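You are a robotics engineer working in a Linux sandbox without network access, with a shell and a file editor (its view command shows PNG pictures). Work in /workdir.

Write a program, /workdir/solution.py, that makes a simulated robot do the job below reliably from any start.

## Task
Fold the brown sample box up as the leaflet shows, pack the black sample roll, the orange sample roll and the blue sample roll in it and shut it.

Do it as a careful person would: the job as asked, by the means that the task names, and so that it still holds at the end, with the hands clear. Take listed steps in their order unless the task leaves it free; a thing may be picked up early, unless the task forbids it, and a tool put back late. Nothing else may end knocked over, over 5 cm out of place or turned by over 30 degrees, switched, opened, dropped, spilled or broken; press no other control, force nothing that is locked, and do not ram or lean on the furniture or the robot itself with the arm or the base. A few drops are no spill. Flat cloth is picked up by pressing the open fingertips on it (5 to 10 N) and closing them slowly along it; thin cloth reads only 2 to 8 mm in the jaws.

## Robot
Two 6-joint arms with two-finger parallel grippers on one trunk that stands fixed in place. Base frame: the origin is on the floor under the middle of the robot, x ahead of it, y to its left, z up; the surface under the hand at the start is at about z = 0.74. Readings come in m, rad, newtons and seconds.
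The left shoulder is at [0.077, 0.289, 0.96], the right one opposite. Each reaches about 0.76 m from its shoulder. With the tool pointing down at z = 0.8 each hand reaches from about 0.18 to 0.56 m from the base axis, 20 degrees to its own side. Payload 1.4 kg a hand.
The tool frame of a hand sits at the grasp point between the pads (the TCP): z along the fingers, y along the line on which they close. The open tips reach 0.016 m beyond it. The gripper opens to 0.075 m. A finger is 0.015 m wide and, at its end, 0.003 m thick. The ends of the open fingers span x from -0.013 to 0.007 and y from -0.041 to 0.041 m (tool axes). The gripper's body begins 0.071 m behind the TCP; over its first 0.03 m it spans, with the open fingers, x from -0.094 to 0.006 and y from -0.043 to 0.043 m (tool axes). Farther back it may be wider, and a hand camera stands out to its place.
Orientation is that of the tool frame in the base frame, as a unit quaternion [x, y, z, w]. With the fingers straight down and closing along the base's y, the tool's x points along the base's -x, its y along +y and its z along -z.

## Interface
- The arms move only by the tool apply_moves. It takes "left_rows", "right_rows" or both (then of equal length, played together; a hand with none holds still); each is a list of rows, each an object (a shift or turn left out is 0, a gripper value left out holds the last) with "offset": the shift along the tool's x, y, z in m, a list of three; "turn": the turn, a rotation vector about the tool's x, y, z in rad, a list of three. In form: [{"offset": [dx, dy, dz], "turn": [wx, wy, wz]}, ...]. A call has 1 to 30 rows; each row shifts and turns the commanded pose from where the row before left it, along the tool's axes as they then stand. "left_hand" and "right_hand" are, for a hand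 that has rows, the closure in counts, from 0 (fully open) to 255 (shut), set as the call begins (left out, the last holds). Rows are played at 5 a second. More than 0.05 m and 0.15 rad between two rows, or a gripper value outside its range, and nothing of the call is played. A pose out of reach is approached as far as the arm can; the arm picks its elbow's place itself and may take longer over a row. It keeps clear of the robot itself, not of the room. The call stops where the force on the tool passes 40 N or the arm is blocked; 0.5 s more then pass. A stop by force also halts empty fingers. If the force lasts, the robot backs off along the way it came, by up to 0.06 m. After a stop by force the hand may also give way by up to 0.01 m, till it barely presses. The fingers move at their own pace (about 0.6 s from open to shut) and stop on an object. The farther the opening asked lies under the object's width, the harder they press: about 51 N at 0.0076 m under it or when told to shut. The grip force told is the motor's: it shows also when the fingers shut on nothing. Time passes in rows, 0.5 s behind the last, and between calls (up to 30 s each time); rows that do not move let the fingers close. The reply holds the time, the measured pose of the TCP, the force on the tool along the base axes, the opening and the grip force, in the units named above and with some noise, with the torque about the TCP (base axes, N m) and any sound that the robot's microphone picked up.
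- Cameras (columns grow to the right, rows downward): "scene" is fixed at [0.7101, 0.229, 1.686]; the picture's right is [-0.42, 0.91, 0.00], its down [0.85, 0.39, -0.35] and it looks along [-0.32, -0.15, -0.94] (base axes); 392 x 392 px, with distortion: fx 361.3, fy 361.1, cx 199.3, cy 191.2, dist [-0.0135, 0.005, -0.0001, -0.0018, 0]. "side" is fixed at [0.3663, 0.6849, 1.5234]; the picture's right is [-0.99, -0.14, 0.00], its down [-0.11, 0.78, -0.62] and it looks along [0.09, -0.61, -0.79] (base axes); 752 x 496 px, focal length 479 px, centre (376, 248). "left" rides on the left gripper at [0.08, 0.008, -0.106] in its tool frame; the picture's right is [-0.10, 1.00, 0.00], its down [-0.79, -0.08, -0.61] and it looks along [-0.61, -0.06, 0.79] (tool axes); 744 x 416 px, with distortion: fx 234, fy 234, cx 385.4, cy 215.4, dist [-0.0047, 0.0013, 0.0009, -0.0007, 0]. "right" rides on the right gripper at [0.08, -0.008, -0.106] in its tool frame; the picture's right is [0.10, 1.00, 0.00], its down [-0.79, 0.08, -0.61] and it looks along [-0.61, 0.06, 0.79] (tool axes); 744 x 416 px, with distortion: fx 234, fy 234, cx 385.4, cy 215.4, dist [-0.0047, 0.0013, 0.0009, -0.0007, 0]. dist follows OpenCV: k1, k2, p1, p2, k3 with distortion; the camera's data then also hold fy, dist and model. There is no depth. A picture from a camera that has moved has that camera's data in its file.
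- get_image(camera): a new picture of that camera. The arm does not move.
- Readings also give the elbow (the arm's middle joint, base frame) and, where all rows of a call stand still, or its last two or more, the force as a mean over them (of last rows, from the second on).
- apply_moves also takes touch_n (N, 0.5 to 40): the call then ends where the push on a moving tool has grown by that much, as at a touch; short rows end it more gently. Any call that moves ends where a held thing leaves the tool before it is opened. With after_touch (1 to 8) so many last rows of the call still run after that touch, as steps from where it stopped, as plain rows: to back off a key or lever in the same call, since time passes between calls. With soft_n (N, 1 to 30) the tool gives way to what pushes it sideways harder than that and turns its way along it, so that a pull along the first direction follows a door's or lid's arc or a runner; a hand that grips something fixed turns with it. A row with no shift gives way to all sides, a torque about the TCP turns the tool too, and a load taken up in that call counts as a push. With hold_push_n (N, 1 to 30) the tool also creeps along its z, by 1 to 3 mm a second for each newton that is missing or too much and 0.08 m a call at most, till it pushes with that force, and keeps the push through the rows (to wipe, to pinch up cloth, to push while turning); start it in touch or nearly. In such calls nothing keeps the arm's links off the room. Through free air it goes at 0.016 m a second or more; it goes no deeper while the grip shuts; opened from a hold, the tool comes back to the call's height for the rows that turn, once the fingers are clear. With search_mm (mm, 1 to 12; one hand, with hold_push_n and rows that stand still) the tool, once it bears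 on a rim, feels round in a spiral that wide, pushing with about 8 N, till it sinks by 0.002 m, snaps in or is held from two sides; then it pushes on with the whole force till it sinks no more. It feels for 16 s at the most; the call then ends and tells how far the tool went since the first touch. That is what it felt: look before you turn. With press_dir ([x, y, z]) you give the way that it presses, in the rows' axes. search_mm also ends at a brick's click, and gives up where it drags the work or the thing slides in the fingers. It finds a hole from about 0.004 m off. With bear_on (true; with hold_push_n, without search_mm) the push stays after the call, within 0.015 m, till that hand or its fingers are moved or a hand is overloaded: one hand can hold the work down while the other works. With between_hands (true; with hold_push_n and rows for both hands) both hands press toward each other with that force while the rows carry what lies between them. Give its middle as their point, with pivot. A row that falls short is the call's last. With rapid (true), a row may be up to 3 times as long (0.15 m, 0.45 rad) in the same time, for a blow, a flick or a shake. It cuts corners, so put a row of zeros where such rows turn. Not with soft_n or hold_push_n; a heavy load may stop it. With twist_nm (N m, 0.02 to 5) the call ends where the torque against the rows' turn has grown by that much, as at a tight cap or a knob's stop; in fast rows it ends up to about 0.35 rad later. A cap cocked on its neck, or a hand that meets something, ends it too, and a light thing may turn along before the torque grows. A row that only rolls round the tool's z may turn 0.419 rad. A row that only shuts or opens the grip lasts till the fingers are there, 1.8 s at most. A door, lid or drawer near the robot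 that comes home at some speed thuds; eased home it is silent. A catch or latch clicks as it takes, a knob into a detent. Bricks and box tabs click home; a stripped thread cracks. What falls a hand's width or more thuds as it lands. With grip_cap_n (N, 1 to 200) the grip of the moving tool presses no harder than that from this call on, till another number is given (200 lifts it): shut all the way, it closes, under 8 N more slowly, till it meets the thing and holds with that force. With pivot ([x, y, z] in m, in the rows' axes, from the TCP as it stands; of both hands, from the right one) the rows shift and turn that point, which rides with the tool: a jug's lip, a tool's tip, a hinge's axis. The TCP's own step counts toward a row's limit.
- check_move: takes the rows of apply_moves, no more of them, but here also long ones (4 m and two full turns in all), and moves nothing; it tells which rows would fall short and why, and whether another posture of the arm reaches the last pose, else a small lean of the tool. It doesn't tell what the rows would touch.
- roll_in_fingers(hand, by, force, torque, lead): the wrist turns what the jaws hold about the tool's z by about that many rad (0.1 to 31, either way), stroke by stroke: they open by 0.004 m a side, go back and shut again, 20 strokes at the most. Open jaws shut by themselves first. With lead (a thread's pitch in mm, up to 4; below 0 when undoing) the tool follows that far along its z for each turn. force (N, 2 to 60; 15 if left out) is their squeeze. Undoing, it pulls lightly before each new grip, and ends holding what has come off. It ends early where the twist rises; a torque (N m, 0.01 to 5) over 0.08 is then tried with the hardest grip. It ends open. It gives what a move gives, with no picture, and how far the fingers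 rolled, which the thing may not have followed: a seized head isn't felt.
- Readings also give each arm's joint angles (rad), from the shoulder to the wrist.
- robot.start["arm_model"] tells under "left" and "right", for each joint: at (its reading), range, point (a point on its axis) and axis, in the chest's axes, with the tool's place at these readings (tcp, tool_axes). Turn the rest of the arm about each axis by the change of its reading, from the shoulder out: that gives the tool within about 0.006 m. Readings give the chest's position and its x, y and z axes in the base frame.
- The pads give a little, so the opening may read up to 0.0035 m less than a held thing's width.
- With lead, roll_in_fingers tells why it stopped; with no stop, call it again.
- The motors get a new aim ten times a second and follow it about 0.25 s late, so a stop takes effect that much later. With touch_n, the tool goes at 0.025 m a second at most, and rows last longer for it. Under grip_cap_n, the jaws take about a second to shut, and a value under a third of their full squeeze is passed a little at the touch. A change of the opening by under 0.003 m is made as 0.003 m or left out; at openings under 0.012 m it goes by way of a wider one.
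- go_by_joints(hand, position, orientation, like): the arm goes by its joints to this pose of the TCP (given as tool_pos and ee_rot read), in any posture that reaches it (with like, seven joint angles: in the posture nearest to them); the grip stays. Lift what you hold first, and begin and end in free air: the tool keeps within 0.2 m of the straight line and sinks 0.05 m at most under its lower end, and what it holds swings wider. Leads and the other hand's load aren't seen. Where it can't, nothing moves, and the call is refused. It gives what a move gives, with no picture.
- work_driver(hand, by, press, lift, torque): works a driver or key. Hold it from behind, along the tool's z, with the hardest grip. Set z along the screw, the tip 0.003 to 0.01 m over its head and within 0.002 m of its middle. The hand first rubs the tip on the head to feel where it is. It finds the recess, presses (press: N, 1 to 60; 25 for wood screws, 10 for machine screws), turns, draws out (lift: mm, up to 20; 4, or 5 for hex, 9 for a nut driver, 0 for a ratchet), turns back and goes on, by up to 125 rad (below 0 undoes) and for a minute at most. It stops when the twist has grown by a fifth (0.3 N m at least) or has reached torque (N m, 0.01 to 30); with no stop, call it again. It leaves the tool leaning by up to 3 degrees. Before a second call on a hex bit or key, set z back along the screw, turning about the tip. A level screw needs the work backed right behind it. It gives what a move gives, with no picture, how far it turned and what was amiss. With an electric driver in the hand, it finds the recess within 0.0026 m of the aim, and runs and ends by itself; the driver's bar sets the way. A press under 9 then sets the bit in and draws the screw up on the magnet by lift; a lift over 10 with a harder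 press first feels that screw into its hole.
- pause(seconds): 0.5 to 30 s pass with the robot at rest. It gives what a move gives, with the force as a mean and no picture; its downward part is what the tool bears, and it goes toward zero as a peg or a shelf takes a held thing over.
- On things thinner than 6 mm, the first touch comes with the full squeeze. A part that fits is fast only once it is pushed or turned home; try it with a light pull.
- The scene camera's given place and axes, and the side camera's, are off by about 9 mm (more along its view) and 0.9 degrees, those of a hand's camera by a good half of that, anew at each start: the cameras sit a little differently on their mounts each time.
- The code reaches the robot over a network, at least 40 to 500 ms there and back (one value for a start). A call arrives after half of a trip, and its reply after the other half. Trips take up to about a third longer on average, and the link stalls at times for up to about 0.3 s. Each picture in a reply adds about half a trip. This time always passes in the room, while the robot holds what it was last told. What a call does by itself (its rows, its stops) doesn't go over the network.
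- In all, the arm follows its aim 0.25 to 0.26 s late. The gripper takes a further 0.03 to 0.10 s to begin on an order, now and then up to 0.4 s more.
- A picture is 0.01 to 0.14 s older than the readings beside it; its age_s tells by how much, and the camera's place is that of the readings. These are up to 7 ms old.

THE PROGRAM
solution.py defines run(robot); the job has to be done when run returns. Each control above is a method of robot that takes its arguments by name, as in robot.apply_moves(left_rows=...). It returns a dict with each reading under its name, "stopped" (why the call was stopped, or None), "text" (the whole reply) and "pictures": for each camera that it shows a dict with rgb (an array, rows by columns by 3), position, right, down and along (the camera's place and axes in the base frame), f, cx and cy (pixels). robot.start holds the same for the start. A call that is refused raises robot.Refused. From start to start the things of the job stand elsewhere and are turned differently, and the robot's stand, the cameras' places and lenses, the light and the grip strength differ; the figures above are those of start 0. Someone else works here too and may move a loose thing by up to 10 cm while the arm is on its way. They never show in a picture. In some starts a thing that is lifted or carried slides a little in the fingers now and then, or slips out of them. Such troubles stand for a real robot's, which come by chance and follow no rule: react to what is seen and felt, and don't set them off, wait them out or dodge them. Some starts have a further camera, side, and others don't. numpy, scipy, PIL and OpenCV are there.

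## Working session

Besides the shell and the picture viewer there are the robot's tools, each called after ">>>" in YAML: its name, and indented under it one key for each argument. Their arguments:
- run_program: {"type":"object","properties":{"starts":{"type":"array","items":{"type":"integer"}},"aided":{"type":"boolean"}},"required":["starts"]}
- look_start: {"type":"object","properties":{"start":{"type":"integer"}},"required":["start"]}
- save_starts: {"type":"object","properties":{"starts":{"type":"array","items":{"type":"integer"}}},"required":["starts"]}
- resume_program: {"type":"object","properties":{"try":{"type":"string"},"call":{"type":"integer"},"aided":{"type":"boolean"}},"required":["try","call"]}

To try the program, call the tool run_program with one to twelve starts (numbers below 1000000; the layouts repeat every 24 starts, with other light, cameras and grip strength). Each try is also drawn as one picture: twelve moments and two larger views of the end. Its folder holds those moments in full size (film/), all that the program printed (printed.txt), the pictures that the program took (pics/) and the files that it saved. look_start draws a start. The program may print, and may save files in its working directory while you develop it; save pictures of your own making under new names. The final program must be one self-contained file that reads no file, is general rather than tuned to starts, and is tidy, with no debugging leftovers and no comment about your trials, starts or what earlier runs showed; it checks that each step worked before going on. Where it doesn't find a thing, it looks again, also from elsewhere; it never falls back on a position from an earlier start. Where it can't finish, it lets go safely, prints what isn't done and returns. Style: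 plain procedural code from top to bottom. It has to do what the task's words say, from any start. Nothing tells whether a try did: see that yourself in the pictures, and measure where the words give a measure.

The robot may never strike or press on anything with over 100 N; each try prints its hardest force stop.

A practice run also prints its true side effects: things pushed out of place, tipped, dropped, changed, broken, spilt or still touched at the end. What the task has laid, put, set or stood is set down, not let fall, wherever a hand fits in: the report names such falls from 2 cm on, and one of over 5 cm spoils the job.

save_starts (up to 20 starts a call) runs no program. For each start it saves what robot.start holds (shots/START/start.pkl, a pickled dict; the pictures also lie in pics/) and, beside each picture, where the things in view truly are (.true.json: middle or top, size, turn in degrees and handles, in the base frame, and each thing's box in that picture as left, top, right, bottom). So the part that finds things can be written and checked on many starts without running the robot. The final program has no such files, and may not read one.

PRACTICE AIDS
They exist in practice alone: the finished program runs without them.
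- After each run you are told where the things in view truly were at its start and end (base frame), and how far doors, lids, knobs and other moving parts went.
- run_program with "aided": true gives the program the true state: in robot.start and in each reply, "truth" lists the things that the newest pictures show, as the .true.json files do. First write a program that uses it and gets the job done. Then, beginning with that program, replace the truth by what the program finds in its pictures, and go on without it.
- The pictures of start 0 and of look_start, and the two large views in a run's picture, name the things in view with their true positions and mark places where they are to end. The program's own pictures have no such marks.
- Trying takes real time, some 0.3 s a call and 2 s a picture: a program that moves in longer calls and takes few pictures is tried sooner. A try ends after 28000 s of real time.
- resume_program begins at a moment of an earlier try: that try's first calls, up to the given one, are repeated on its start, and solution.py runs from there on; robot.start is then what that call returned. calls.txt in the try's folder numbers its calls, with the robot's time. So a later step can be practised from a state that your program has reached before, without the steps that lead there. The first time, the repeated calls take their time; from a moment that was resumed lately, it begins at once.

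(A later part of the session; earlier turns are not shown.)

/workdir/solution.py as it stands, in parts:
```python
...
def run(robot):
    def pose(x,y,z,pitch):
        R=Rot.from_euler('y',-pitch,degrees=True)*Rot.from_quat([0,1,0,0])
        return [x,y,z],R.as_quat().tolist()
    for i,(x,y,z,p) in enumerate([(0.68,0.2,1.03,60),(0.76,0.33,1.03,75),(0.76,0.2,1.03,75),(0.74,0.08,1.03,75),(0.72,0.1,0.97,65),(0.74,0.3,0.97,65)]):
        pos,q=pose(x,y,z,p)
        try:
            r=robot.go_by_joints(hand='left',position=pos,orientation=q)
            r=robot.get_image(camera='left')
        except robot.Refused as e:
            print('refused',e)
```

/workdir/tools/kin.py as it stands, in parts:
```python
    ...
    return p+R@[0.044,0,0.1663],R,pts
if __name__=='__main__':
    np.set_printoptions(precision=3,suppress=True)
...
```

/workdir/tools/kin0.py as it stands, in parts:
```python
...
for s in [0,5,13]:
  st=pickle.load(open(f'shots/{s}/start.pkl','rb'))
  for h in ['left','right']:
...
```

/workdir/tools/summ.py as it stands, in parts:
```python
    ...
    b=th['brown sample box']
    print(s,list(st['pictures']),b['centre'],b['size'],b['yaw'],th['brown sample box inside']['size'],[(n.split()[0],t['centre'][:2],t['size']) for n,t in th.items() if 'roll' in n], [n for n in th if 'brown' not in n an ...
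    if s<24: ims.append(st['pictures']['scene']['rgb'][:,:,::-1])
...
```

View /workdir/v/a.png

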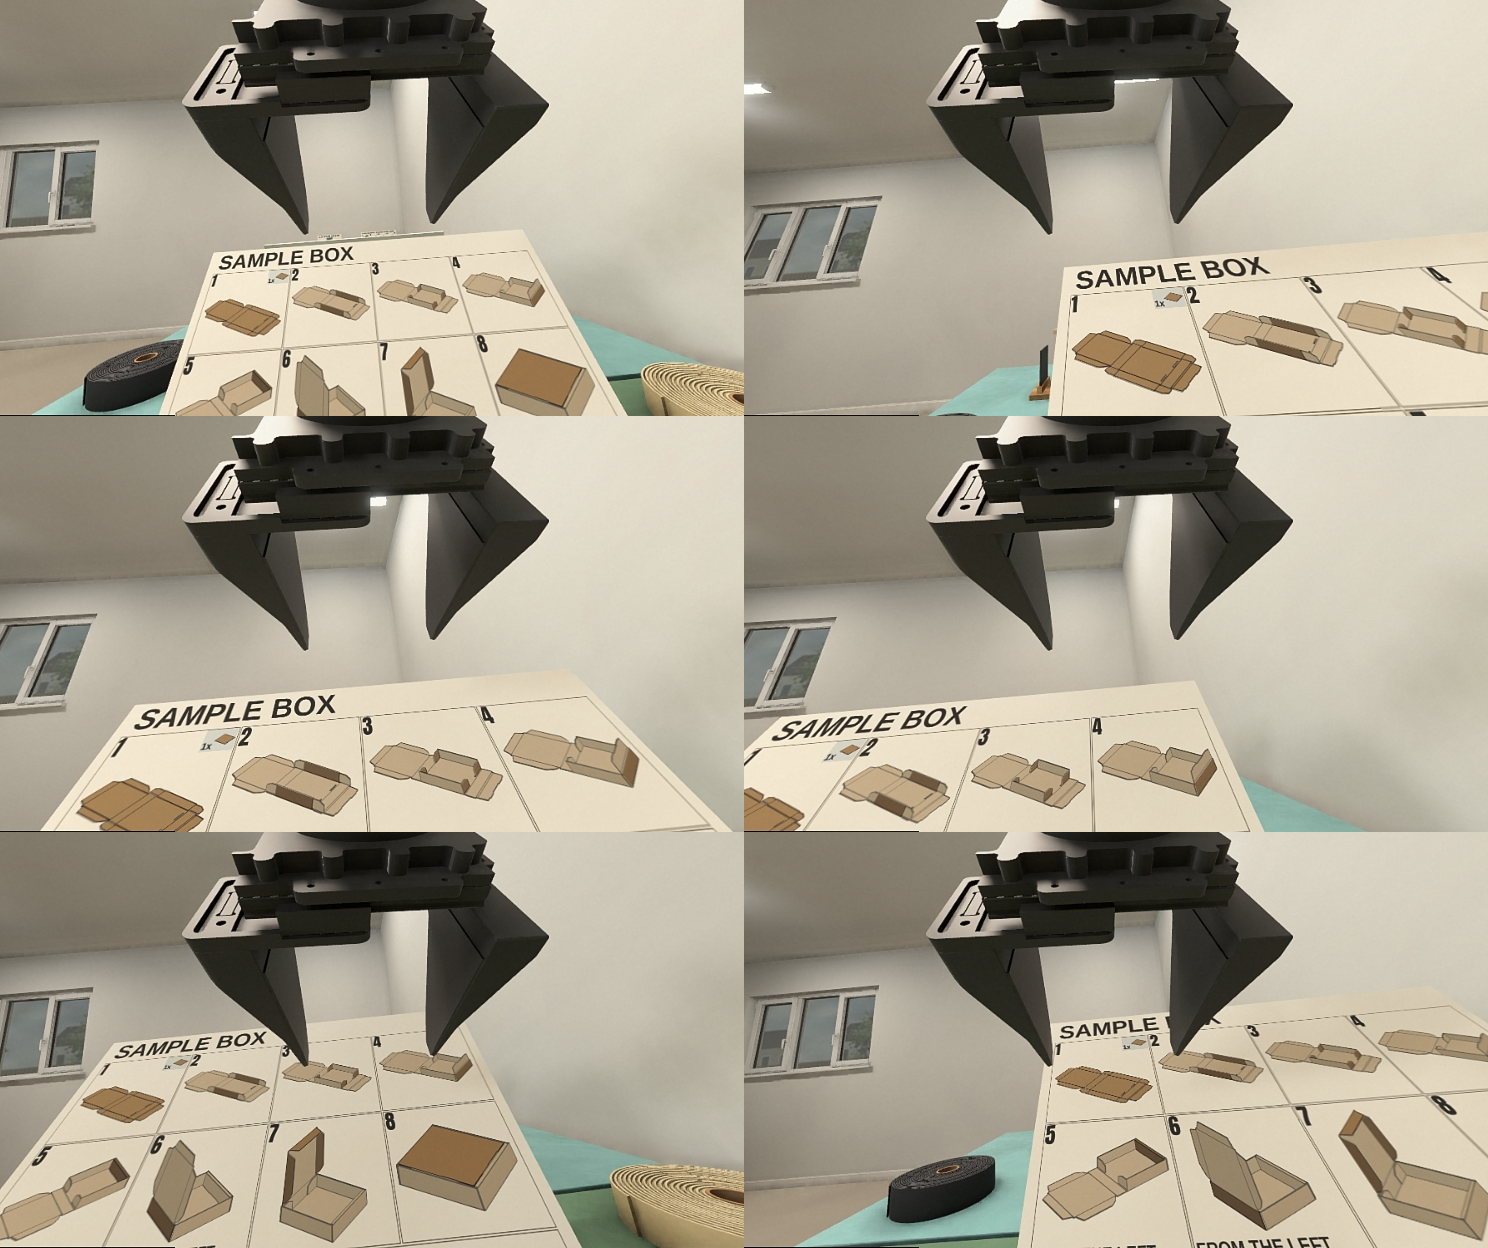

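```bash
cd /workdir; cat > tools/geom.py <<'E'
import json,glob,numpy as np
np.set_printoptions(precision=4,suppress=True)
acc={};poses={}
for s in range(40):
    th={}
    for f in glob.glob(f'shots/{s}/pics/*.true.json'):
        for t in json.load(open(f))['things']: th[t['name'].replace('brown sample box','').strip()]=t
    c=np.array(th['']['centre'][:2])
    num=0j
    for n in ['lid','lid flap','back wall']:
        if n in th: d=np.array(th[n]['centre'][:2])-c; num+=complex(*d)*abs(complex(*d))/1j
    for n in ['front wall','wall top','inner wall']:
        if n in th: d=np.array(th[n]['centre'][:2])-c; num+=complex(*d)*abs(complex(*d))/-1j
    for n,sg in [('left side',-1),('right side',1)]:
        if n in th: d=np.array(th[n]['centre'][:2])-c; num+=complex(*d)*abs(complex(*d))*sg
    a=np.angle(num); R=np.array([[np.cos(a),np.sin(a)],[-np.sin(a),np.cos(a)]])
    poses[s]=[c[0],c[1],a]
    for n,t in th.items():
        if 'pivot' in t:
            acc.setdefault(n,[]).append(np.r_[R@(np.array(t['pivot'][:2])-c),t['pivot'][2],R@(np.array(t['centre'][:2])-c),R@(np.array(t['handles'][0][:2])-c) if 'handles' in t else [0,0]])
for n,v in acc.items(): print(f'{n:18s}',len(v),np.mean(v,0))
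json.dump(poses,open('tools/poses.json','w'))
E
python3 tools/geom.py
cat > tools/rect.py <<'E'
import pickle,json,numpy as np,cv2,sys
poses=json.load(open('tools/poses.json'))
def proj(p,X):
    d=X-p['position']; x=d@p['right'];y=d@p['down'];z=d@p['along']; x=x/z;y=y/z
    k=p.get('dist',np.zeros(5)); r2=x*x+y*y; f=1+k[0]*r2+k[1]*r2*r2
    xd=x*f+2*k[2]*x*y+k[3]*(r2+2*x*x); yd=y*f+k[2]*(r2+2*y*y)+2*k[3]*x*y
    return np.stack([p['f']*xd+p['cx'],p.get('fy',p['f'])*yd+p['cy']],-1)
if __name__=='__main__':
  ims=[]
  for s in range(24):
    st=pickle.load(open(f'shots/{s}/start.pkl','rb'))
    xs,ys=np.meshgrid(np.arange(1.0,0,-0.004),np.arange(0.75,-0.65,-0.004),indexing='ij')
    X=np.stack([xs,ys,0*xs+0.74],-1)
    out=np.zeros(xs.shape+(3,),np.uint8)
    for c in ['scene','side']:
        p=st['pictures'][c]; uv=proj(p,X).astype(np.float32)
        im=cv2.remap(p['rgb'],uv[...,0],uv[...,1],cv2.INTER_LINEAR)
        m=im.sum(2)>0; out[m]=im[m]
    out=np.ascontiguousarray(out[...,::-1])
    for x in (0.2,0.4,0.6): cv2.line(out,(0,int((1-x)/0.004)),(350,int((1-x)/0.004)),(0,255,255),1)
    cv2.line(out,(int(0.75/0.004),0),(int(0.75/0.004),250),(0,255,255),1)
    cv2.putText(out,str(s),(5,20),0,0.7,(0,0,255),2)
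    ims.append(out)
  cv2.imwrite('v/a.png',np.vstack([np.hstack(ims[r*4:r*4+4]) for r in range(6)]))
E
python3 tools/rect.py
```

```text
left side          40 [-0.0814 -0.      0.741  -0.1006 -0.0001  0.      0.    ]
left front ear     40 [-0.1013 -0.0832  0.741  -0.1003 -0.1068 -0.0925 -0.1243]
front wall         40 [ 0.     -0.0866  0.741   0.0001 -0.1057  0.      0.    ]
wall top           38 [-0.     -0.1247  0.741  -0.0002 -0.1283  0.      0.    ]
inner wall         37 [ 0.0001 -0.1315  0.741  -0.     -0.1503  0.0001 -0.1608]
left back ear      40 [-0.1013  0.0832  0.741  -0.1003  0.1049 -0.0925  0.1206]
back wall          40 [ 0.      0.0866  0.741  -0.      0.1058  0.      0.    ]
right side         37 [ 0.0815 -0.      0.741   0.1007  0.0001  0.      0.    ]
right front ear    23 [ 0.1012 -0.0831  0.741   0.1004 -0.1067  0.0964 -0.1242]
right back ear     31 [0.1011 0.0832 0.741  0.1002 0.1049 0.0962 0.1206]
left lid wing      40 [-0.077   0.2063  0.741  -0.0913  0.2089 -0.0991  0.2168]
lid                25 [-0.      0.1244  0.741   0.      0.206   0.      0.    ]
lid flap           5 [-0.0003  0.2875  0.741   0.0002  0.3022 -0.      0.3096]
right lid wing     3 [0.0772 0.2065 0.741  0.0913 0.2089 0.0991 0.217 ]
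```

View /workdir/v/a.png

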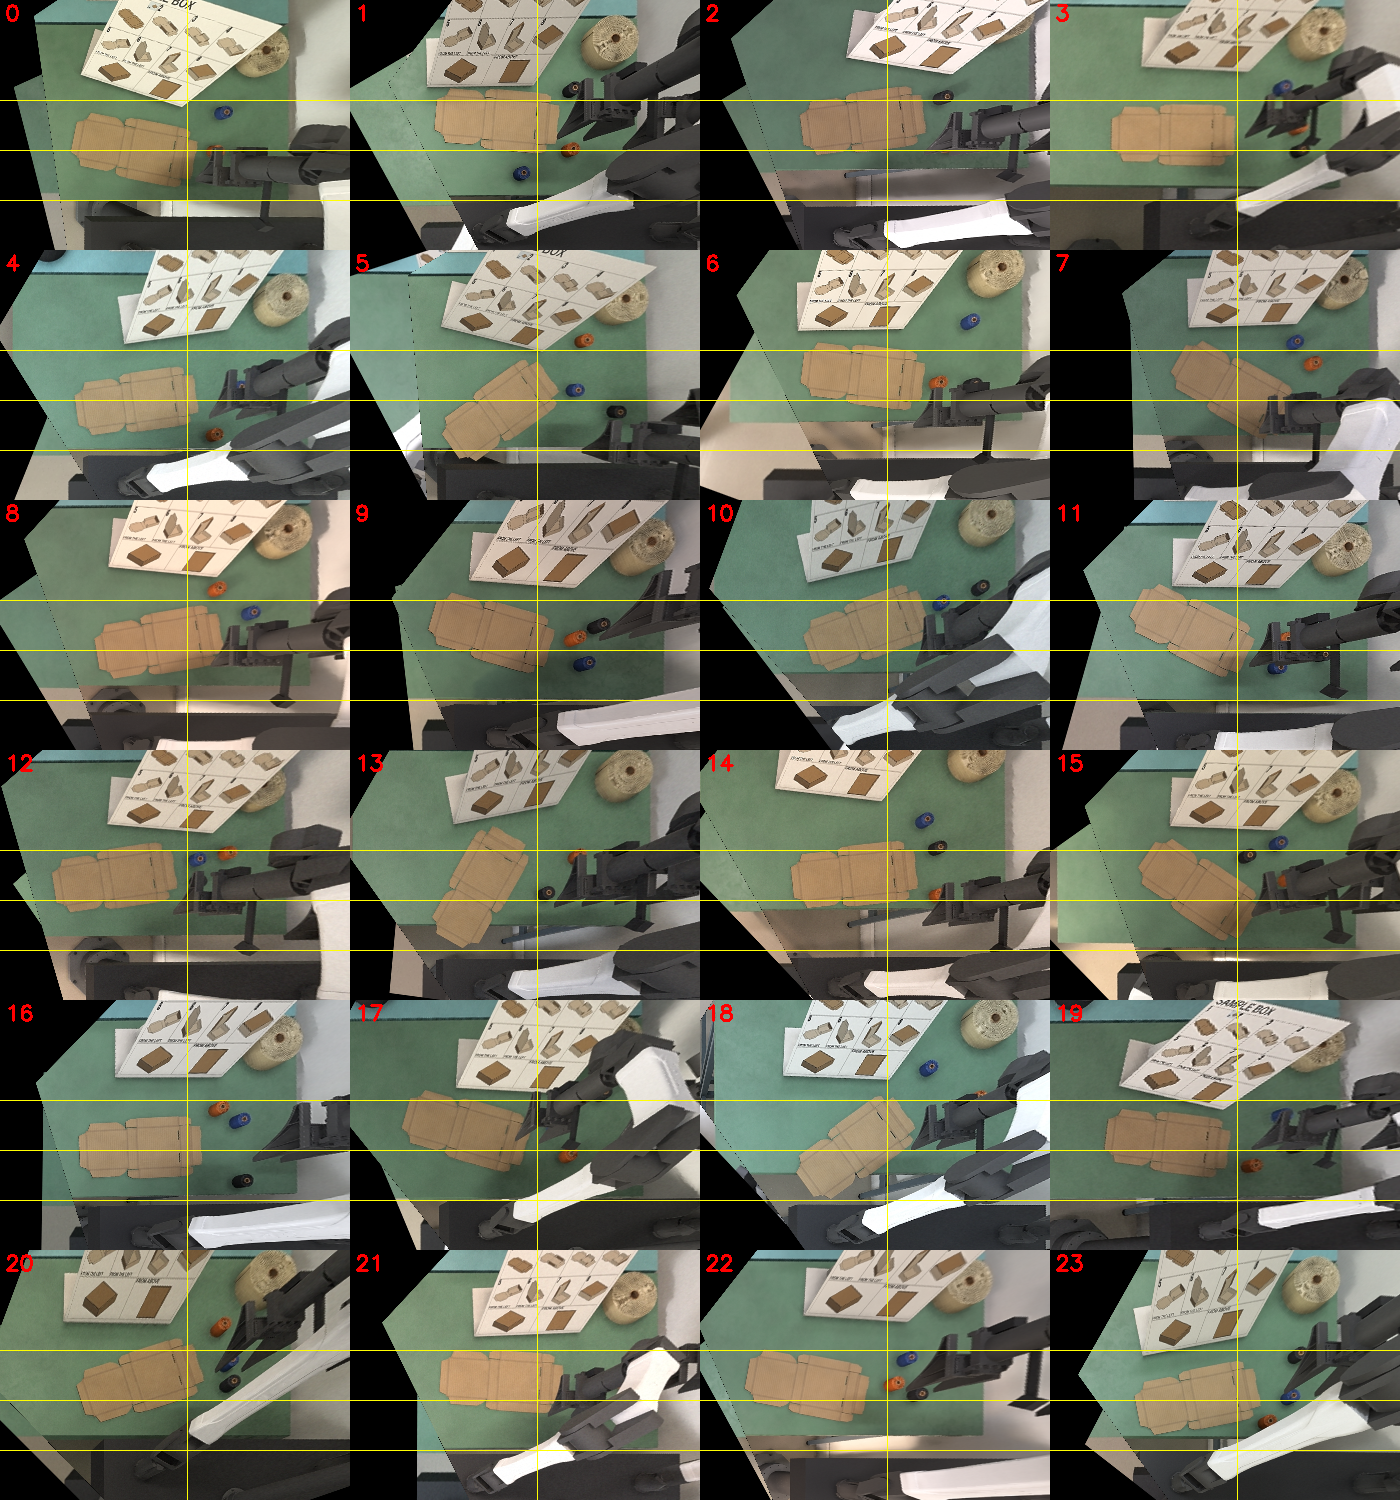

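```bash
cd /workdir
cat > solution.py <<'E'
import numpy as np, cv2, time
from scipy.spatial.transform import Rotation as Rot
np.set_printoptions(precision=4,suppress=True,linewidth=200)
T0=np.diag([-1.,1,-1])
def E(*a): return Rot.from_euler('ZYX',a,degrees=True).as_matrix()@T0
def run(robot):
    def show(r,h='left'):
        print(r['t'],r['stopped'],r[h+'_tool_pos'],r[h+'_ee_rot'],r[h+'_contact_force'],r[h+'_opening'],list(r.get('pictures',{})), 'truth' in r)
    def go(h,p,R):
        r=robot.go_by_joints(hand=h,position=list(p),orientation=Rot.from_matrix(R).as_quat().tolist()); print('go',p); show(r,h); return r
    r=go('left',[0.42,0.2,0.88],E(0,25,0)) if 0 else None
    go('left',[0.42,0.2,0.86],E(0,0,0))
    robot.get_image(camera='left')
    for k in range(3):
        t=time.time(); r=robot.apply_moves(left_rows=[{}]); show(r)
    print(r['text'])
    for d in ([0.002,0,0],[0.002,0,0],[0.002,0,0],[0.002,0,0],[-0.002,0,0],[-0.002,0,0],[-0.002,0,0],[-0.002,0,0],[0,0,0.02],[0,0,-0.02],[0,0.03,0],[0,-0.03,0]):
        r=robot.apply_moves(left_rows=[{'offset':d}]); print(d,end=' '); show(r)
    r=robot.pause(seconds=1); show(r)
    print(robot.check_move(left_rows=[{'offset':[0,-0.3,0]}])['text'])
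    go('left',[0.42,0.08,0.86],E(0,0,0)); robot.get_image(camera='left')
    go('left',[0.42,0.40,0.86],E(0,0,0)); robot.get_image(camera='left')
    go('left',[0.42,0.25,0.95],E(0,0,0)); robot.get_image(camera='left')
    go('left',[0.42,0.10,0.86],E(0,0,0))
    go('right',[0.40,-0.08,0.84],E(90,-55,0)); robot.get_image(camera='right')
    r=robot.apply_moves(left_rows=[{}]*4,left_hand=255);show(r); robot.get_image(camera='right'); robot.get_image(camera='left')
    go('left',[0.42,0.10,0.86],E(-90,0,0)); robot.get_image(camera='right')
    r=robot.apply_moves(left_rows=[{}]*4,left_hand=0);show(r); robot.get_image(camera='right')
E
```

```text
(no output)
```

>>> run_program:
  starts: [3]
  aided: true

```text
start 3: the program ran to its end; ended at 26 s after 35 calls; force stops 0; side effects: none; picture: runs/006_start3/film.png
truly, at the start (base frame, m): brown sample box middle [0.458, 0.199, 0.741], turned 0.0 degrees; black sample roll middle [0.396, -0.215, 0.752], turned 131.0 degrees; brown sample box inside top [0.458, 0.201, 0.743], turned 0.0 degrees; orange sample roll middle [0.485, -0.204, 0.752], turned -138.0 degrees; blue sample roll middle [0.638, -0.142, 0.752], turned -141.0 degrees; brown sample box left side middle [0.357, 0.2, 0.741], turned to 0.0 degrees (shut 90.0, open 0.0); brown sample box left front ear middle [0.357, 0.093, 0.741], turned to 0.0 degrees (shut 90.0, open 0.0); brown sample box left back ear middle [0.358, 0.305, 0.741], turned to 0.0 degrees (shut 90.0, open 0.0); brown sample box front wall middle [0.458, 0.093, 0.741], turned to -0.0 degrees (shut 90.0, open 0.0); brown sample box back wall middle [0.459, 0.305, 0.741], turned to -0.0 degrees (shut 90.0, open 0.0); brown sample box wall top middle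 [0.457, 0.071, 0.741], turned to 0.0 degrees (shut 90.0, open 0.0); brown sample box inner wall middle [0.457, 0.049, 0.741], turned to 0.0 degrees (shut 90.0, open 0.0); brown sample box right side middle [0.559, 0.199, 0.741], turned to 0.0 degrees (shut 90.0, open 0.0); brown sample box left lid wing middle [0.368, 0.409, 0.741], turned to 0.0 degrees (shut 90.0, open 0.0); brown sample box right front ear middle [0.558, 0.092, 0.741], turned to 0.0 degrees (shut 90.0, open 0.0); brown sample box right back ear middle [0.559, 0.304, 0.741], turned to 0.0 degrees (shut 90.0, open 0.0)
truly, at the end (base frame, m): brown sample box middle [0.458, 0.199, 0.741], turned 0.0 degrees; black sample roll middle [0.396, -0.215, 0.752], turned 131.0 degrees; brown sample box inside top [0.458, 0.201, 0.743], turned 0.0 degrees; orange sample roll middle [0.485, -0.204, 0.752], turned -138.0 degrees; blue sample roll middle [0.638, -0.142, 0.752], turned -141.0 degrees; brown sample box front wall middle [0.458, 0.093, 0.741], turned to -0.0 degrees (shut 90.0, open 0.0); brown sample box wall top middle [0.457, 0.071, 0.741], turned to 0.0 degrees (shut 90.0, open 0.0); brown sample box left front ear middle [0.357, 0.093, 0.741], turned to 0.0 degrees (shut 90.0, open 0.0); brown sample box inner wall middle [0.457, 0.049, 0.741], turned to 0.0 degrees (shut 90.0, open 0.0); brown sample box left side middle [0.357, 0.2, 0.741], turned to 0.0 degrees (shut 90.0, open 0.0); brown sample box right front ear middle [0.558, 0.092, 0.741], turned to 0.0 degrees (shut 90.0, open 0.0); brown sample box right side middle [0.559, 0.199, 0.741], turned to 0.0 degrees (shut 90.0, open 0.0); brown sample box back wall middle [0.459, 0.305, 0.741], turned to -0.0 degrees (shut 90.0,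 open 0.0); brown sample box left back ear middle [0.358, 0.305, 0.741], turned to 0.0 degrees (shut 90.0, open 0.0); brown sample box right back ear middle [0.559, 0.304, 0.741], turned to 0.0 degrees (shut 90.0, open 0.0); brown sample box lid middle [0.459, 0.405, 0.741], turned to 0.0 degrees (shut 90.0, open 0.0)
truly, parts that move: brown sample box left side turns from 90 (shut) to 0 (open) degrees: 0 at the start, 0 to 0 on the way, 0 at the end; brown sample box left front ear turns from 90 (shut) to 0 (open) degrees: 0 at the start, 0 to 0 on the way, 0 at the end; brown sample box left back ear turns from 90 (shut) to 0 (open) degrees: 0 at the start, 0 to 0 on the way, 0 at the end; brown sample box front wall turns from 90 (shut) to 0 (open) degrees: -0 at the start, -0 to -0 on the way, -0 at the end; brown sample box back wall turns from 90 (shut) to 0 (open) degrees: -0 at the start, -0 to -0 on the way, -0 at the end; brown sample box wall top turns from 90 (shut) to 0 (open) degrees: 0 at the start, 0 to 0 on the way, 0 at the end; brown sample box inner wall turns from 90 (shut) to 0 (open) degrees: 0 at the start, 0 to 0 on the way, 0 at the end; brown sample box right side turns from 90 (shut) to 0 (open) degrees: 0 at the start, 0 to 0 on the way, 0 at the end
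, 1.0, 0.0], [0.0, 0.0, 1.0]]
[0.002, 0, 0] 4.3 None [0.419, 0.1988, 0.86] [0.0, 1.0, 0.0, 0.0] [1.3, -1.2, 0.5] 0.075 [] True
[0.002, 0, 0] 5.0 None [0.4147, 0.1999, 0.8574] [0.0, 1.0, 0.002, -0.005] [4.6, -0.9, -1.5] 0.075 [] True
[0.002, 0, 0] 5.8 None [0.4136, 0.2004, 0.8579] [0.0, 1.0, 0.001, -0.004] [4.9, -0.4, -0.5] 0.075 [] True
[0.002, 0, 0] 6.6 None [0.4113, 0.2, 0.8579] [0.001, 1.0, 0.001, -0.004] [1.9, -0.1, -0.5] 0.075 [] True
[-0.002, 0, 0] 7.4 None [0.412, 0.2001, 0.8582] [0.001, 1.0, 0.001, -0.004] [-0.6, -0.5, -0.5] 0.075 [] True
[-0.002, 0, 0] 8.2 None [0.4156, 0.1994, 0.8608] [0.0, 1.0, 0.0, 0.002] [-0.9, 1.2, 0.3] 0.075 [] True
[-0.002, 0, 0] 9.0 None [0.4178, 0.1993, 0.8606] [0.0, 1.0, 0.0, 0.003] [-2.3, 0.4, -0.5] 0.075 [] True
[-0.002, 0, 0] 9.7 None [0.4199, 0.1988, 0.8608] [0.0, 1.0, 0.0, 0.003] [-2.5, 0.6, -0.6] 0.075 [] True
[0, 0, 0.02] 10.5 None [0.421, 0.199, 0.8426] [0.0, 1.0, 0.0, 0.002] [-1.9, 0.0, 0.8] 0.075 [] True
[0, 0, -0.02] 11.3 None [0.4179, 0.1999, 0.8552] [0.0, 1.0, 0.002, -0.006] [0.7, -0.2, -1.5] 0.075 [] True
[0, 0.03, 0] 12.1 None [0.42, 0.2295, 0.8587] [-0.001, 1.0, 0.001, -0.003] [3.1, -1.3, -0.2] 0.075 [] True
[0, -0.03, 0] 12.9 None [0.4202, 0.2005, 0.8617] [0.002, 1.0, 0.0, 0.003] [1.9, -0.3, 0.1] 0.075 [] True
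14.4 None [0.4207, 0.2008, 0.8614] [0.001, 1.0, -0.001, 0.003] [-1.3, 1.3, 0.1] 0.075 [] True
left hand would fall short: row 1 (row 1: joint 4 at its end (1 is at the shoulder); short by 0.075 m and 0.0 rad; no clear posture reaches the last pose from here; it does with the tool turned by [-0.524, 0.0, 0.0] rad about the base axes)
go [0.42, 0.08, 0.86]
15.5 None [0.4183, 0.0774, 0.8618] [0.004, 1.0, -0.003, 0.002] [-6.7, 2.8, -0.8] 0.075 [] True
go [0.42, 0.4, 0.86]
16.9 None [0.4216, 0.4041, 0.8578] [-0.004, 1.0, 0.004, 0.002] [6.8, 1.6, 0.6] 0.075 [] True
go [0.42, 0.25, 0.95]
18.1 None [0.4212, 0.2478, 0.947] [0.005, 1.0, 0.002, 0.001] [6.0, 0.2, 1.2] 0.075 [] True
go [0.42, 0.1, 0.86]
19.2 None [0.4178, 0.0959, 0.8593] [0.007, 1.0, -0.001, -0.001] [-6.7, 2.4, 0.0] 0.075 [] True
go [0.4, -0.08, 0.84]
20.5 None [0.4012, -0.0787, 0.8428] [0.629, -0.625, -0.325, -0.328] [-0.2, -0.5, 3.1] 0.075 [] True
22.4 None [0.4194, 0.0997, 0.8602] [0.001, 1.0, 0.0, -0.001] [-1.4, 0.1, -1.3] 0.0 [] True
go [0.42, 0.1, 0.86]
23.9 None [0.4197, 0.1016, 0.8572] [0.704, 0.71, -0.002, -0.004] [2.0, -1.9, 0.0] 0.0 [] True
25.8 None [0.4197, 0.1012, 0.8581] [0.706, 0.708, 0.0, -0.004] [0.0, 0.8, -0.1] 0.075 [] True
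```

```bash
cd /workdir; ls runs/; ls runs/006*/pics | grep png
```

```text
003_start3
004_start3
005_start3
006_start3
000_left.png
000_right.png
000_scene.png
000_side.png
002_left.png
023_left.png
026_left.png
028_left.png
031_right.png
034_right.png
035_left.png
037_right.png
039_right.png
```

```bash
cd /workdir; head -12 runs/006_start3/printed.txt | cut -c1-300; python3 -c "
import cv2,glob,numpy as np
f=sorted(glob.glob('runs/006_start3/pics/*.png'))[4:]
I=[cv2.imread(x) for x in f]
I=[I[i] for i in (0,3,4,5,7,8)]
cv2.imwrite('v/a.png',np.vstack([np.hstack(I[i:i+2]) for i in (0,2,4)]))"
```

```text
go [0.42, 0.2, 0.86]
1.0 None [0.4189, 0.199, 0.8594] [0.0, 1.0, 0.001, 0.0] [-5.6, 0.4, -0.5] 0.075 [] True
1.9 None [0.4193, 0.1988, 0.8602] [0.0, 1.0, 0.0, 0.0] [-1.3, 0.2, -0.3] 0.075 [] True
2.7 None [0.4193, 0.1988, 0.8602] [0.0, 1.0, 0.0, 0.0] [-2.0, -0.2, 0.2] 0.075 [] True
3.5 None [0.4194, 0.1988, 0.8602] [0.0, 1.0, 0.0, 0.0] [-0.9, 0.1, 0.5] 0.075 [] True
t: 3.5
left_tool_pos: [0.4194, 0.1988, 0.8602]
left_ee_rot: [0.0, 1.0, 0.0, 0.0]
left_contact_force: [-0.9, 0.1, 0.5]
left_mean force: [-1.17, 0.29, 0.0]
left_moment: [0.02, -0.01, -0.01]
left_opening: 0.075
```

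View /workdir/v/a.png

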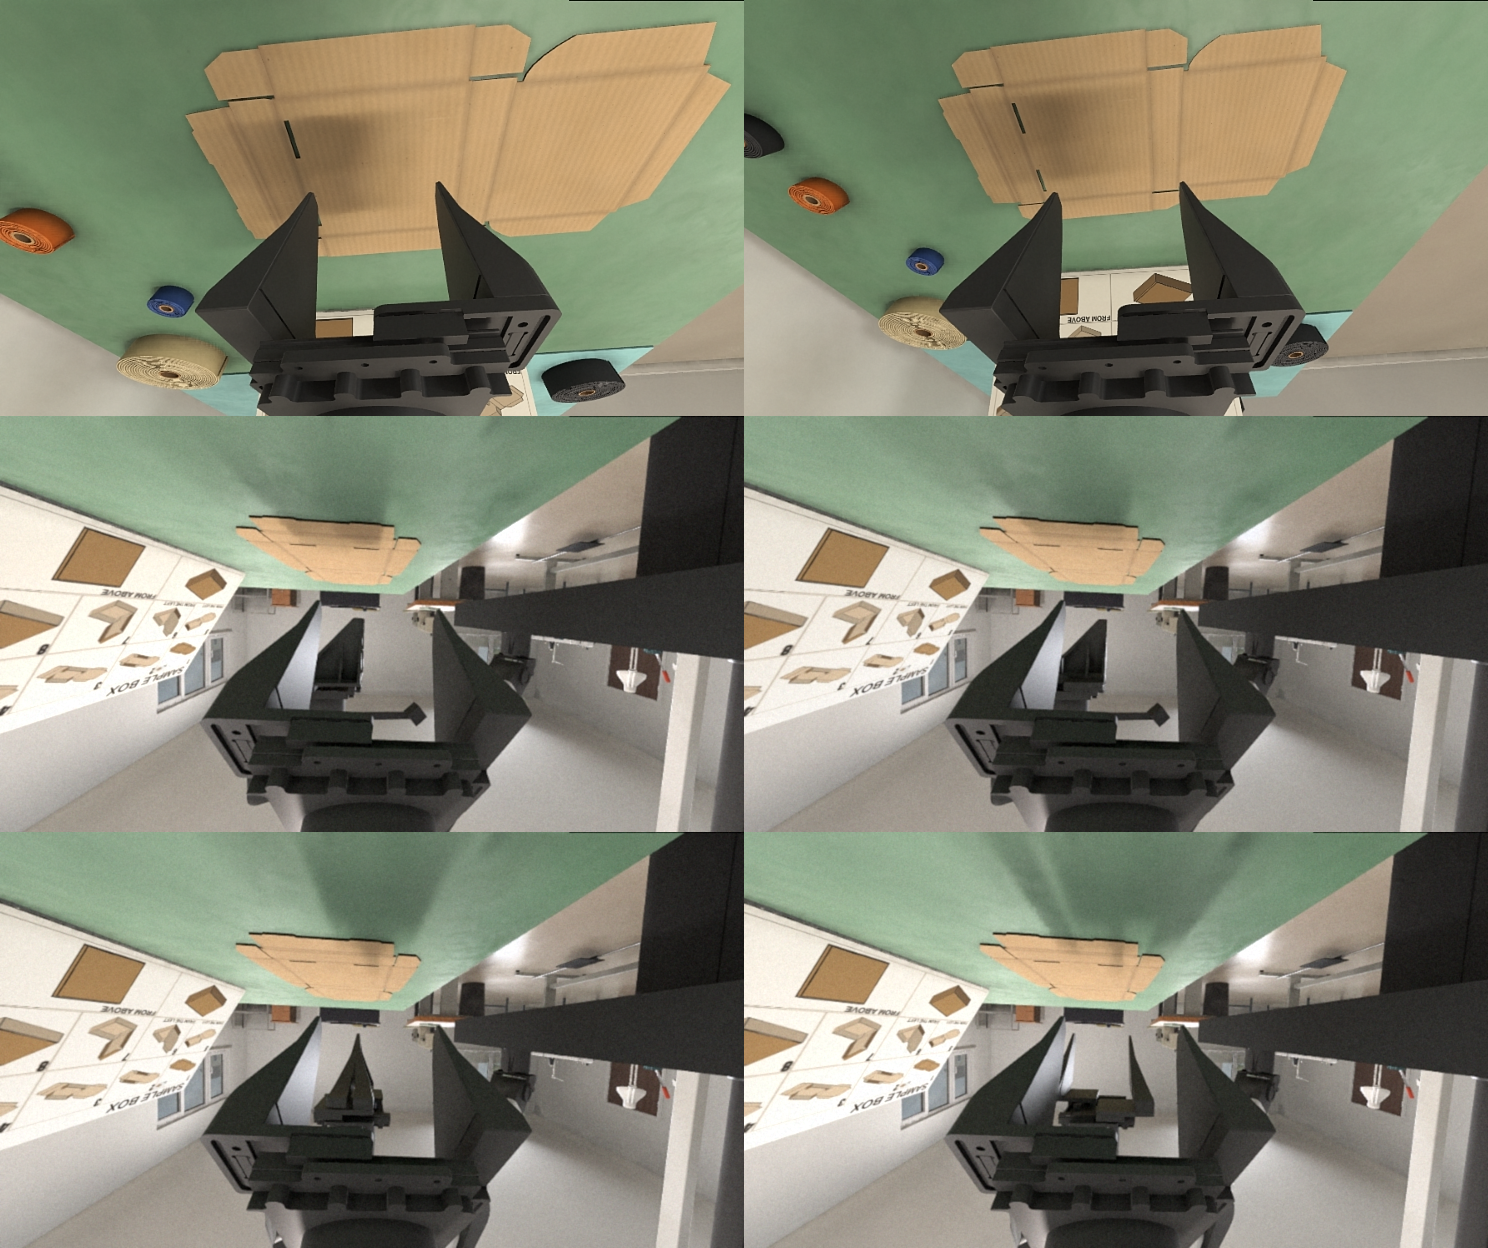

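```bash
cd /workdir; cat > tools/cam.py <<'E'
import json,numpy as np,cv2
def load(path):
    p=json.load(open(path[:-4]+'.json'))
    for k in ('position','right','down','along','dist'):
        if k in p: p[k]=np.array(p[k],float)
    p['rgb']=np.ascontiguousarray(cv2.imread(path)[:,:,::-1]); return p
def proj(p,X):
    d=X-p['position']; x=d@p['right'];y=d@p['down'];z=d@p['along']; x=x/z;y=y/z
    k=p.get('dist',np.zeros(5)); r2=x*x+y*y; f=1+k[0]*r2+k[1]*r2*r2
    xd=x*f+2*k[2]*x*y+k[3]*(r2+2*x*x); yd=y*f+k[2]*(r2+2*y*y)+2*k[3]*x*y
    return np.stack([p['f']*xd+p['cx'],p.get('fy',p['f'])*yd+p['cy']],-1)
E
cat > tools/r2.py <<'E'
import sys; sys.path.insert(0,'tools')
from cam import *
poses=json.load(open('tools/poses.json')); x,y,a=poses['3']
R=np.array([[np.cos(a),-np.sin(a),0],[np.sin(a),np.cos(a),0],[0,0,1]])
res=0.0004
us,vs=np.meshgrid(np.arange(-0.14,0.14,res),np.arange(-0.2,0.34,res),indexing='ij')
X=np.stack([us,vs,0*us+0.743],-1)@R.T+[x,y,0]
p=load('runs/006_start3/pics/002_left.png'); uv=proj(p,X).astype(np.float32)
im=cv2.remap(p['rgb'],uv[...,0],uv[...,1],cv2.INTER_CUBIC)[...,::-1].copy()
cv2.imwrite('v/b.png',im)
I=[cv2.imread(f'runs/006_start3/pics/{n}_right.png')[180:340,290:450] for n in ('034','037','039')]
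I=[cv2.resize((255*(i/255.)**0.6).astype(np.uint8),None,fx=2.8125,fy=2.8125,interpolation=cv2.INTER_CUBIC) for i in I]
cv2.imwrite('v/a.png',np.vstack([im[:,:1350],np.hstack(I)]))
E
python3 tools/r2.py
```

```text
(no output)
```

View /workdir/v/a.png

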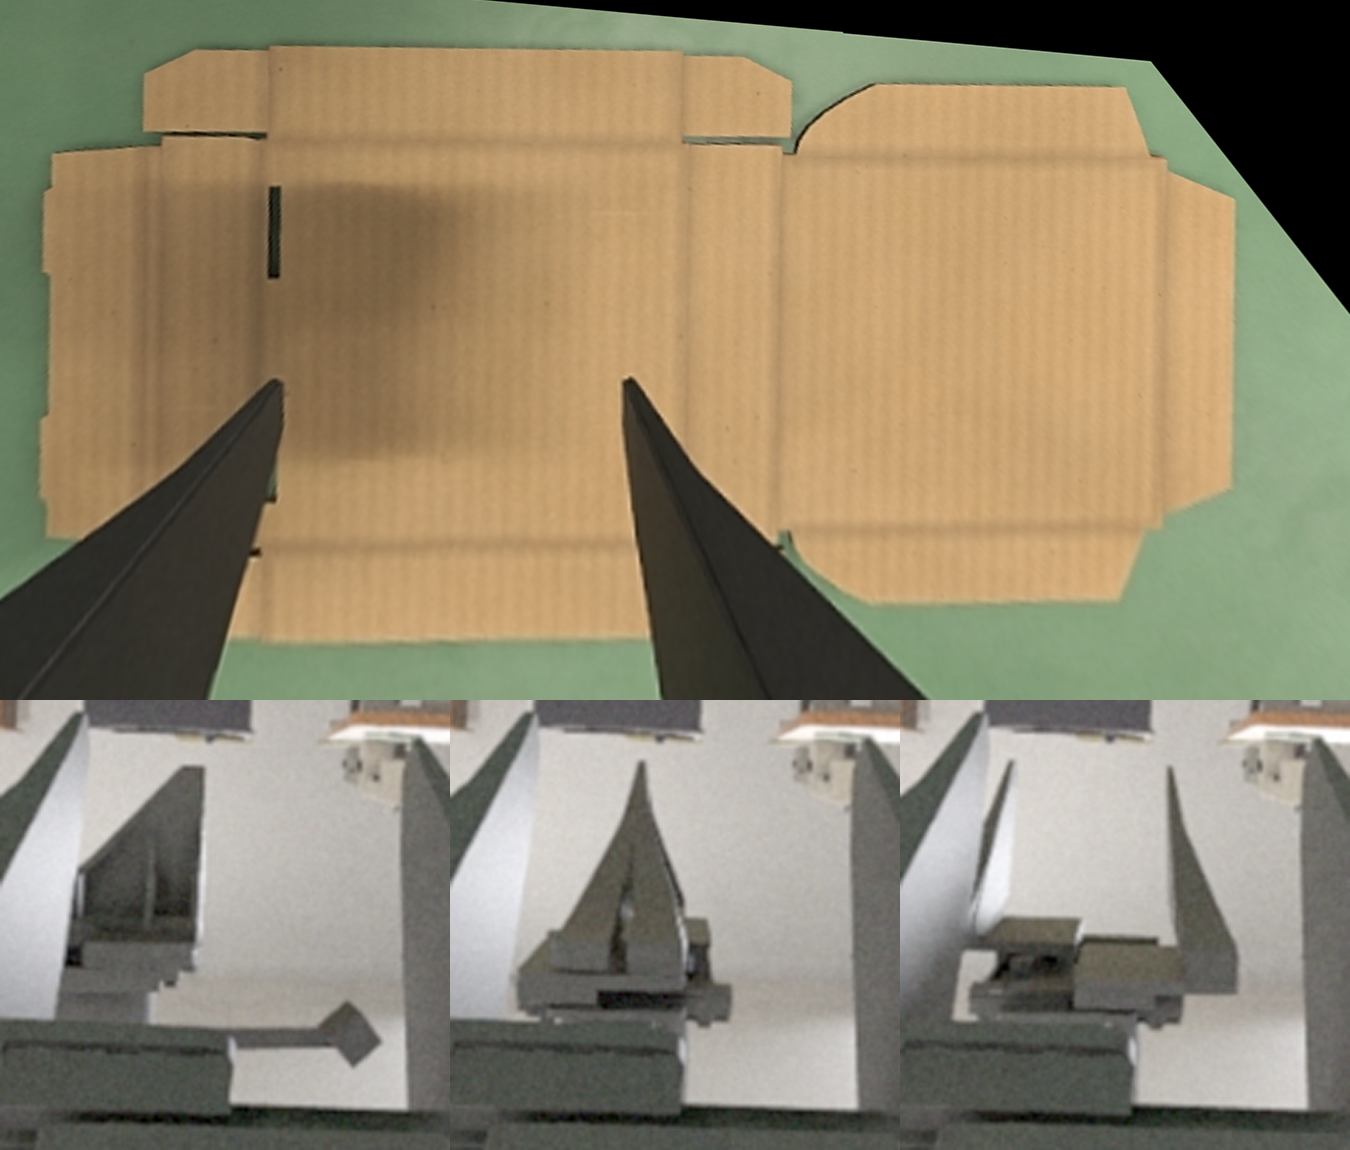

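```bash
cd /workdir; python3 - <<'E'
import numpy as np,cv2
np.set_printoptions(precision=4,suppress=True)
px=np.array([(688,146),(262,142),(258,550),(1167,160),(1162,525),(783,157),(779,533)],float)
uv=np.array([(-.0815,.0866),(-.0815,-.0866),(.0815,-.0866),(-.077,.2875),(.077,.2875),(-.077,.1244),(.077,.1244)])
H,_=cv2.findHomography(px,uv)
f=lambda p:cv2.perspectiveTransform(np.array(p,float)[None],H)[0]
print((f(px)-uv).ravel())
for n,p in dict(inner=[(52,153),(52,188),(44,190),(43,272),(50,272),(145,147),(46,537),(40,497),(41,416)],top=[(160,146)],front=[(162,137),(245,138),(266,141)],fear=[(266,134),(143,131),(144,73),(192,50),(269,51)],side=[(270,46),(682,51),(262,642),(640,637)],bear=[(683,56),(745,58),(792,81),(792,137),(683,136)],back=[(683,143),(781,147)],wing=[(783,153),(795,154),(800,138),(815,118),(845,98),(877,84),(1126,87),(1148,154),(1120,600),(872,603),(1143,533)],flap=[(1166,158),(1168,172),(1235,198),(1231,488),(1163,514)],slot=[(269,186),(280,278)]).items():
    print(n,[tuple(np.round(x,4).tolist()) for x in f(p)])
E
```

```text
[ 0.0002 -0.0011 -0.0003  0.0004  0.     -0.0001  0.0003  0.0003 -0.0006
 -0.0001 -0.0001  0.0004  0.0006  0.0002]
inner [(-0.077, -0.1681), (-0.0631, -0.168), (-0.0623, -0.1711), (-0.0299, -0.1713), (-0.0299, -0.1686), (-0.0796, -0.132), (0.0752, -0.1696), (0.0593, -0.172), (0.0272, -0.1718)]
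top [(-0.08, -0.1262)]
front [(-0.0836, -0.1254), (-0.0834, -0.0929), (-0.0823, -0.0846)]
fear [(-0.0851, -0.0846), (-0.0859, -0.1328), (-0.1089, -0.1326), (-0.1183, -0.1139), (-0.1182, -0.0837)]
side [(-0.1202, -0.0833), (-0.1201, 0.0827), (0.1185, -0.0849), (0.1194, 0.0675)]
bear [(-0.118, 0.0831), (-0.1175, 0.1087), (-0.1083, 0.1283), (-0.0853, 0.1285), (-0.0854, 0.0834)]
back [(-0.0825, 0.0834), (-0.0812, 0.124)]
wing [(-0.0787, 0.1248), (-0.0783, 0.1298), (-0.0849, 0.1318), (-0.0932, 0.138), (-0.1015, 0.1505), (-0.1074, 0.1638), (-0.1071, 0.2697), (-0.0792, 0.2795), (0.1076, 0.2695), (0.1071, 0.1638), (0.0796, 0.2792)]
flap [(-0.0776, 0.2873), (-0.0717, 0.2883), (-0.0609, 0.3175), (0.0612, 0.3172), (0.0718, 0.2877)]
slot [(-0.0643, -0.0833), (-0.0275, -0.0787)]
```

```bash
cd /workdir
mkdir -p exp; cat > exp/lib.py <<'E'
import numpy as np, cv2, time
from scipy.spatial.transform import Rotation as Rot
np.set_printoptions(precision=4,suppress=True,linewidth=200)
T0=np.diag([-1.,1,-1]); Z0=0.74
def Rx(a): c,s=np.cos(a),np.sin(a); return np.array([[1,0,0],[0,c,-s],[0,s,c]])
def Ry(a): c,s=np.cos(a),np.sin(a); return np.array([[c,0,s],[0,1,0],[-s,0,c]])
def Rz(a): c,s=np.cos(a),np.sin(a); return np.array([[c,-s,0],[s,c,0],[0,0,1]])
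rad=np.radians
def ori(yaw,pitch=0,roll=0):
    "yaw: where the camera looks; pitch>0: tip leads away from the camera; roll>0: tip leads to tool +y"
    return Rz(rad(yaw))@Rx(rad(roll))@Ry(-rad(pitch))@T0
G={'cmd':{},'r':None,'robot':None,'th':{}}
SH={'left side':'LS','right side':'RS','left front ear':'LFE','right front ear':'RFE','left back ear':'LBE','right back ear':'RBE','front wall':'FW','wall top':'WT','inner wall':'IW','back wall':'BW','lid':'LID','lid flap':'FL','left lid wing':'LW','right lid wing':'RW'}
def note(r):
    if 'left_tool_pos' in r: G['r']=r
    tr=r.get('truth')
    if tr:
        tr=tr['things'] if isinstance(tr,dict) else tr
        G['now']={t['name'].replace('brown sample box','').strip():t for t in tr}
        G['th'].update(G['now'])
    return r
def init(robot):
    G['robot']=robot; note(robot.start)
    for h in ('left','right'): G['cmd'][h]=meas(h)
def meas(h):
    r=G['r']; return np.array(r[h+'_tool_pos']),Rot.from_quat(r[h+'_ee_rot']).as_matrix()
def boxpose():
    th=G['th']; c=np.array(th['']['centre'][:2]); a=rad(th['']['yaw'])
    return np.r_[c,Z0],Rz(a)
def setbox(): G['B']=boxpose()
def tobase(p,R,tip):
    c,B=G['B']; R=B@R; return c+B@np.array(p,float)-R@np.array(tip,float),R
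TIP=(0,0,0.016)
def W(p,R,tip=TIP): return tobase(p,R,tip)
def status(tag,hands=('left','right')):
    r=G['r']; c,B=G['B']; s=f"{tag:10s} t{r['t']:.0f} "
    for h in hands:
        p,R=meas(h); e=B.T@(p-G['cmd'][h][0]); q=B.T@(p+R@np.array(TIP)-c)
        s+=f"{h[0].upper()}{np.round(q*1000).astype(int).tolist()} e{np.round(e*1000).astype(int).tolist()} F{np.round(B.T@r[h+'_contact_force']).astype(int).tolist()} "
    n=G.get('now',{})
    s+=' '.join(f"{SH[k]}{n[k]['now']:.0f}" for k in SH if k in n and abs(n[k]['now'])>0.6)
    if '' in n: s+=f" box{np.round(B.T@(np.array(n['']['centre'])-c)*1000).astype(int).tolist()},{n['']['yaw']:.0f},{n['']['tilt']}"
    if r['stopped']: s+=' STOP '+str(r['stopped'])[:90]
    for l in r['text'].split('\n'):
        if 'sound' in l or 'hear' in l: s+=' '+l
    print(s.replace(', ',','))
def go(h,pose):
    r=note(G['robot'].go_by_joints(hand=h,position=pose[0].tolist(),orientation=Rot.from_matrix(pose[1]).as_quat().tolist())); G['cmd'][h]=pose; return r
def move(left=None,right=None,step=0.03,ang=0.14,grip={},**kw):
    paths={h:(w if isinstance(w,list) else [w]) for h,w in (('left',left),('right',right)) if w is not None}
    n=max(len(w) for w in paths.values()); rows={h:[] for h in paths}
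    for i in range(n):
        seg={h:(G['cmd'][h],w[min(i,len(w)-1)]) for h,w in paths.items()}
        k=max(int(np.ceil(max(np.linalg.norm(b[0]-a[0])/step,Rot.from_matrix(a[1].T@b[1]).magnitude()/ang,1e-6))) for a,b in seg.values())
        for h,(a,b) in seg.items():
            w=Rot.from_matrix(a[1].T@b[1]).as_rotvec()/k; R=a[1]
            for j in range(k):
                rows[h].append({'offset':(R.T@(b[0]-a[0])/k).tolist(),'turn':w.tolist()}); R=R@Rot.from_rotvec(w).as_matrix()
            G['cmd'][h]=b
    m=len(next(iter(rows.values())))
    for i in range(0,m,30):
        a={h+'_rows':rows[h][i:i+30] for h in rows}; a.update({h+'_hand':v for h,v in grip.items()})
        r=note(G['robot'].apply_moves(**a,**kw))
        if r['stopped']:
            print('STOPPED',r['stopped'])
            for h in rows: G['cmd'][h]=meas(h)
            break
    return r
def grip(h,v,**kw): return note(G['robot'].apply_moves(**{h+'_rows':[{}],h+'_hand':v},**kw))
def pic(c): return note(G['robot'].get_image(camera=c))
def pause(s): return note(G['robot'].pause(seconds=s))
E
cat > exp/e1.py <<'E'
def run(robot):
    init(robot); setbox(); print(G['B'])
    Rr=ori(90,20); Rl=ori(-90,0,20)
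    go('right',W((0.02,-0.04,0.06),Rr))
    move(right=W((0.02,-0.04,0.01),Rr)); status('above')
    for z in (0.004,0.0,-0.004,-0.008):
        move(right=W((0.02,-0.04,z),Rr),step=0.005); status(f'z{z}',['right'])
    go('left',W((-0.135,0.02,0.06),Rl)); grip('left',255)
    move(left=W((-0.135,0.02,0.008),Rl)); status('above',['left'])
    for z in (0.003,0.0,-0.003):
        move(left=W((-0.135,0.02,z),Rl),step=0.005); status(f'z{z}',['left'])
    pic('left'); pic('right')
    for u in (-0.125,-0.12,-0.115):
        move(left=W((u,0.02,-0.003),Rl),step=0.005); status(f'u{u}',['left'])
    pic('left')
    for u,z in ((-0.114,0.002),(-0.113,0.007),(-0.112,0.012),(-0.105,0.018),(-0.095,0.022),(-0.082,0.025)):
        move(left=W((u,0.02,z),Rl),step=0.005); status(f'u{u}',['left'])
    pic('left'); pic('right')
    move(left=W((-0.125,0.02,0.025),Rl),step=0.01); status('back',['left'])
    pause(3); status('wait',['left'])
    for u in (-0.075,-0.068,-0.06,-0.05):
        move(left=W((u,0.02,0.022),Rl),step=0.01); status(f'u{u}',['left'])
        move(left=W((-0.115,0.02,0.025),Rl),step=0.01); status('back',['left'])
    pause(10); status('wait',['left'])
    pic('left')
E
cat exp/lib.py exp/e1.py > solution.py
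```

```text
(no output)
```

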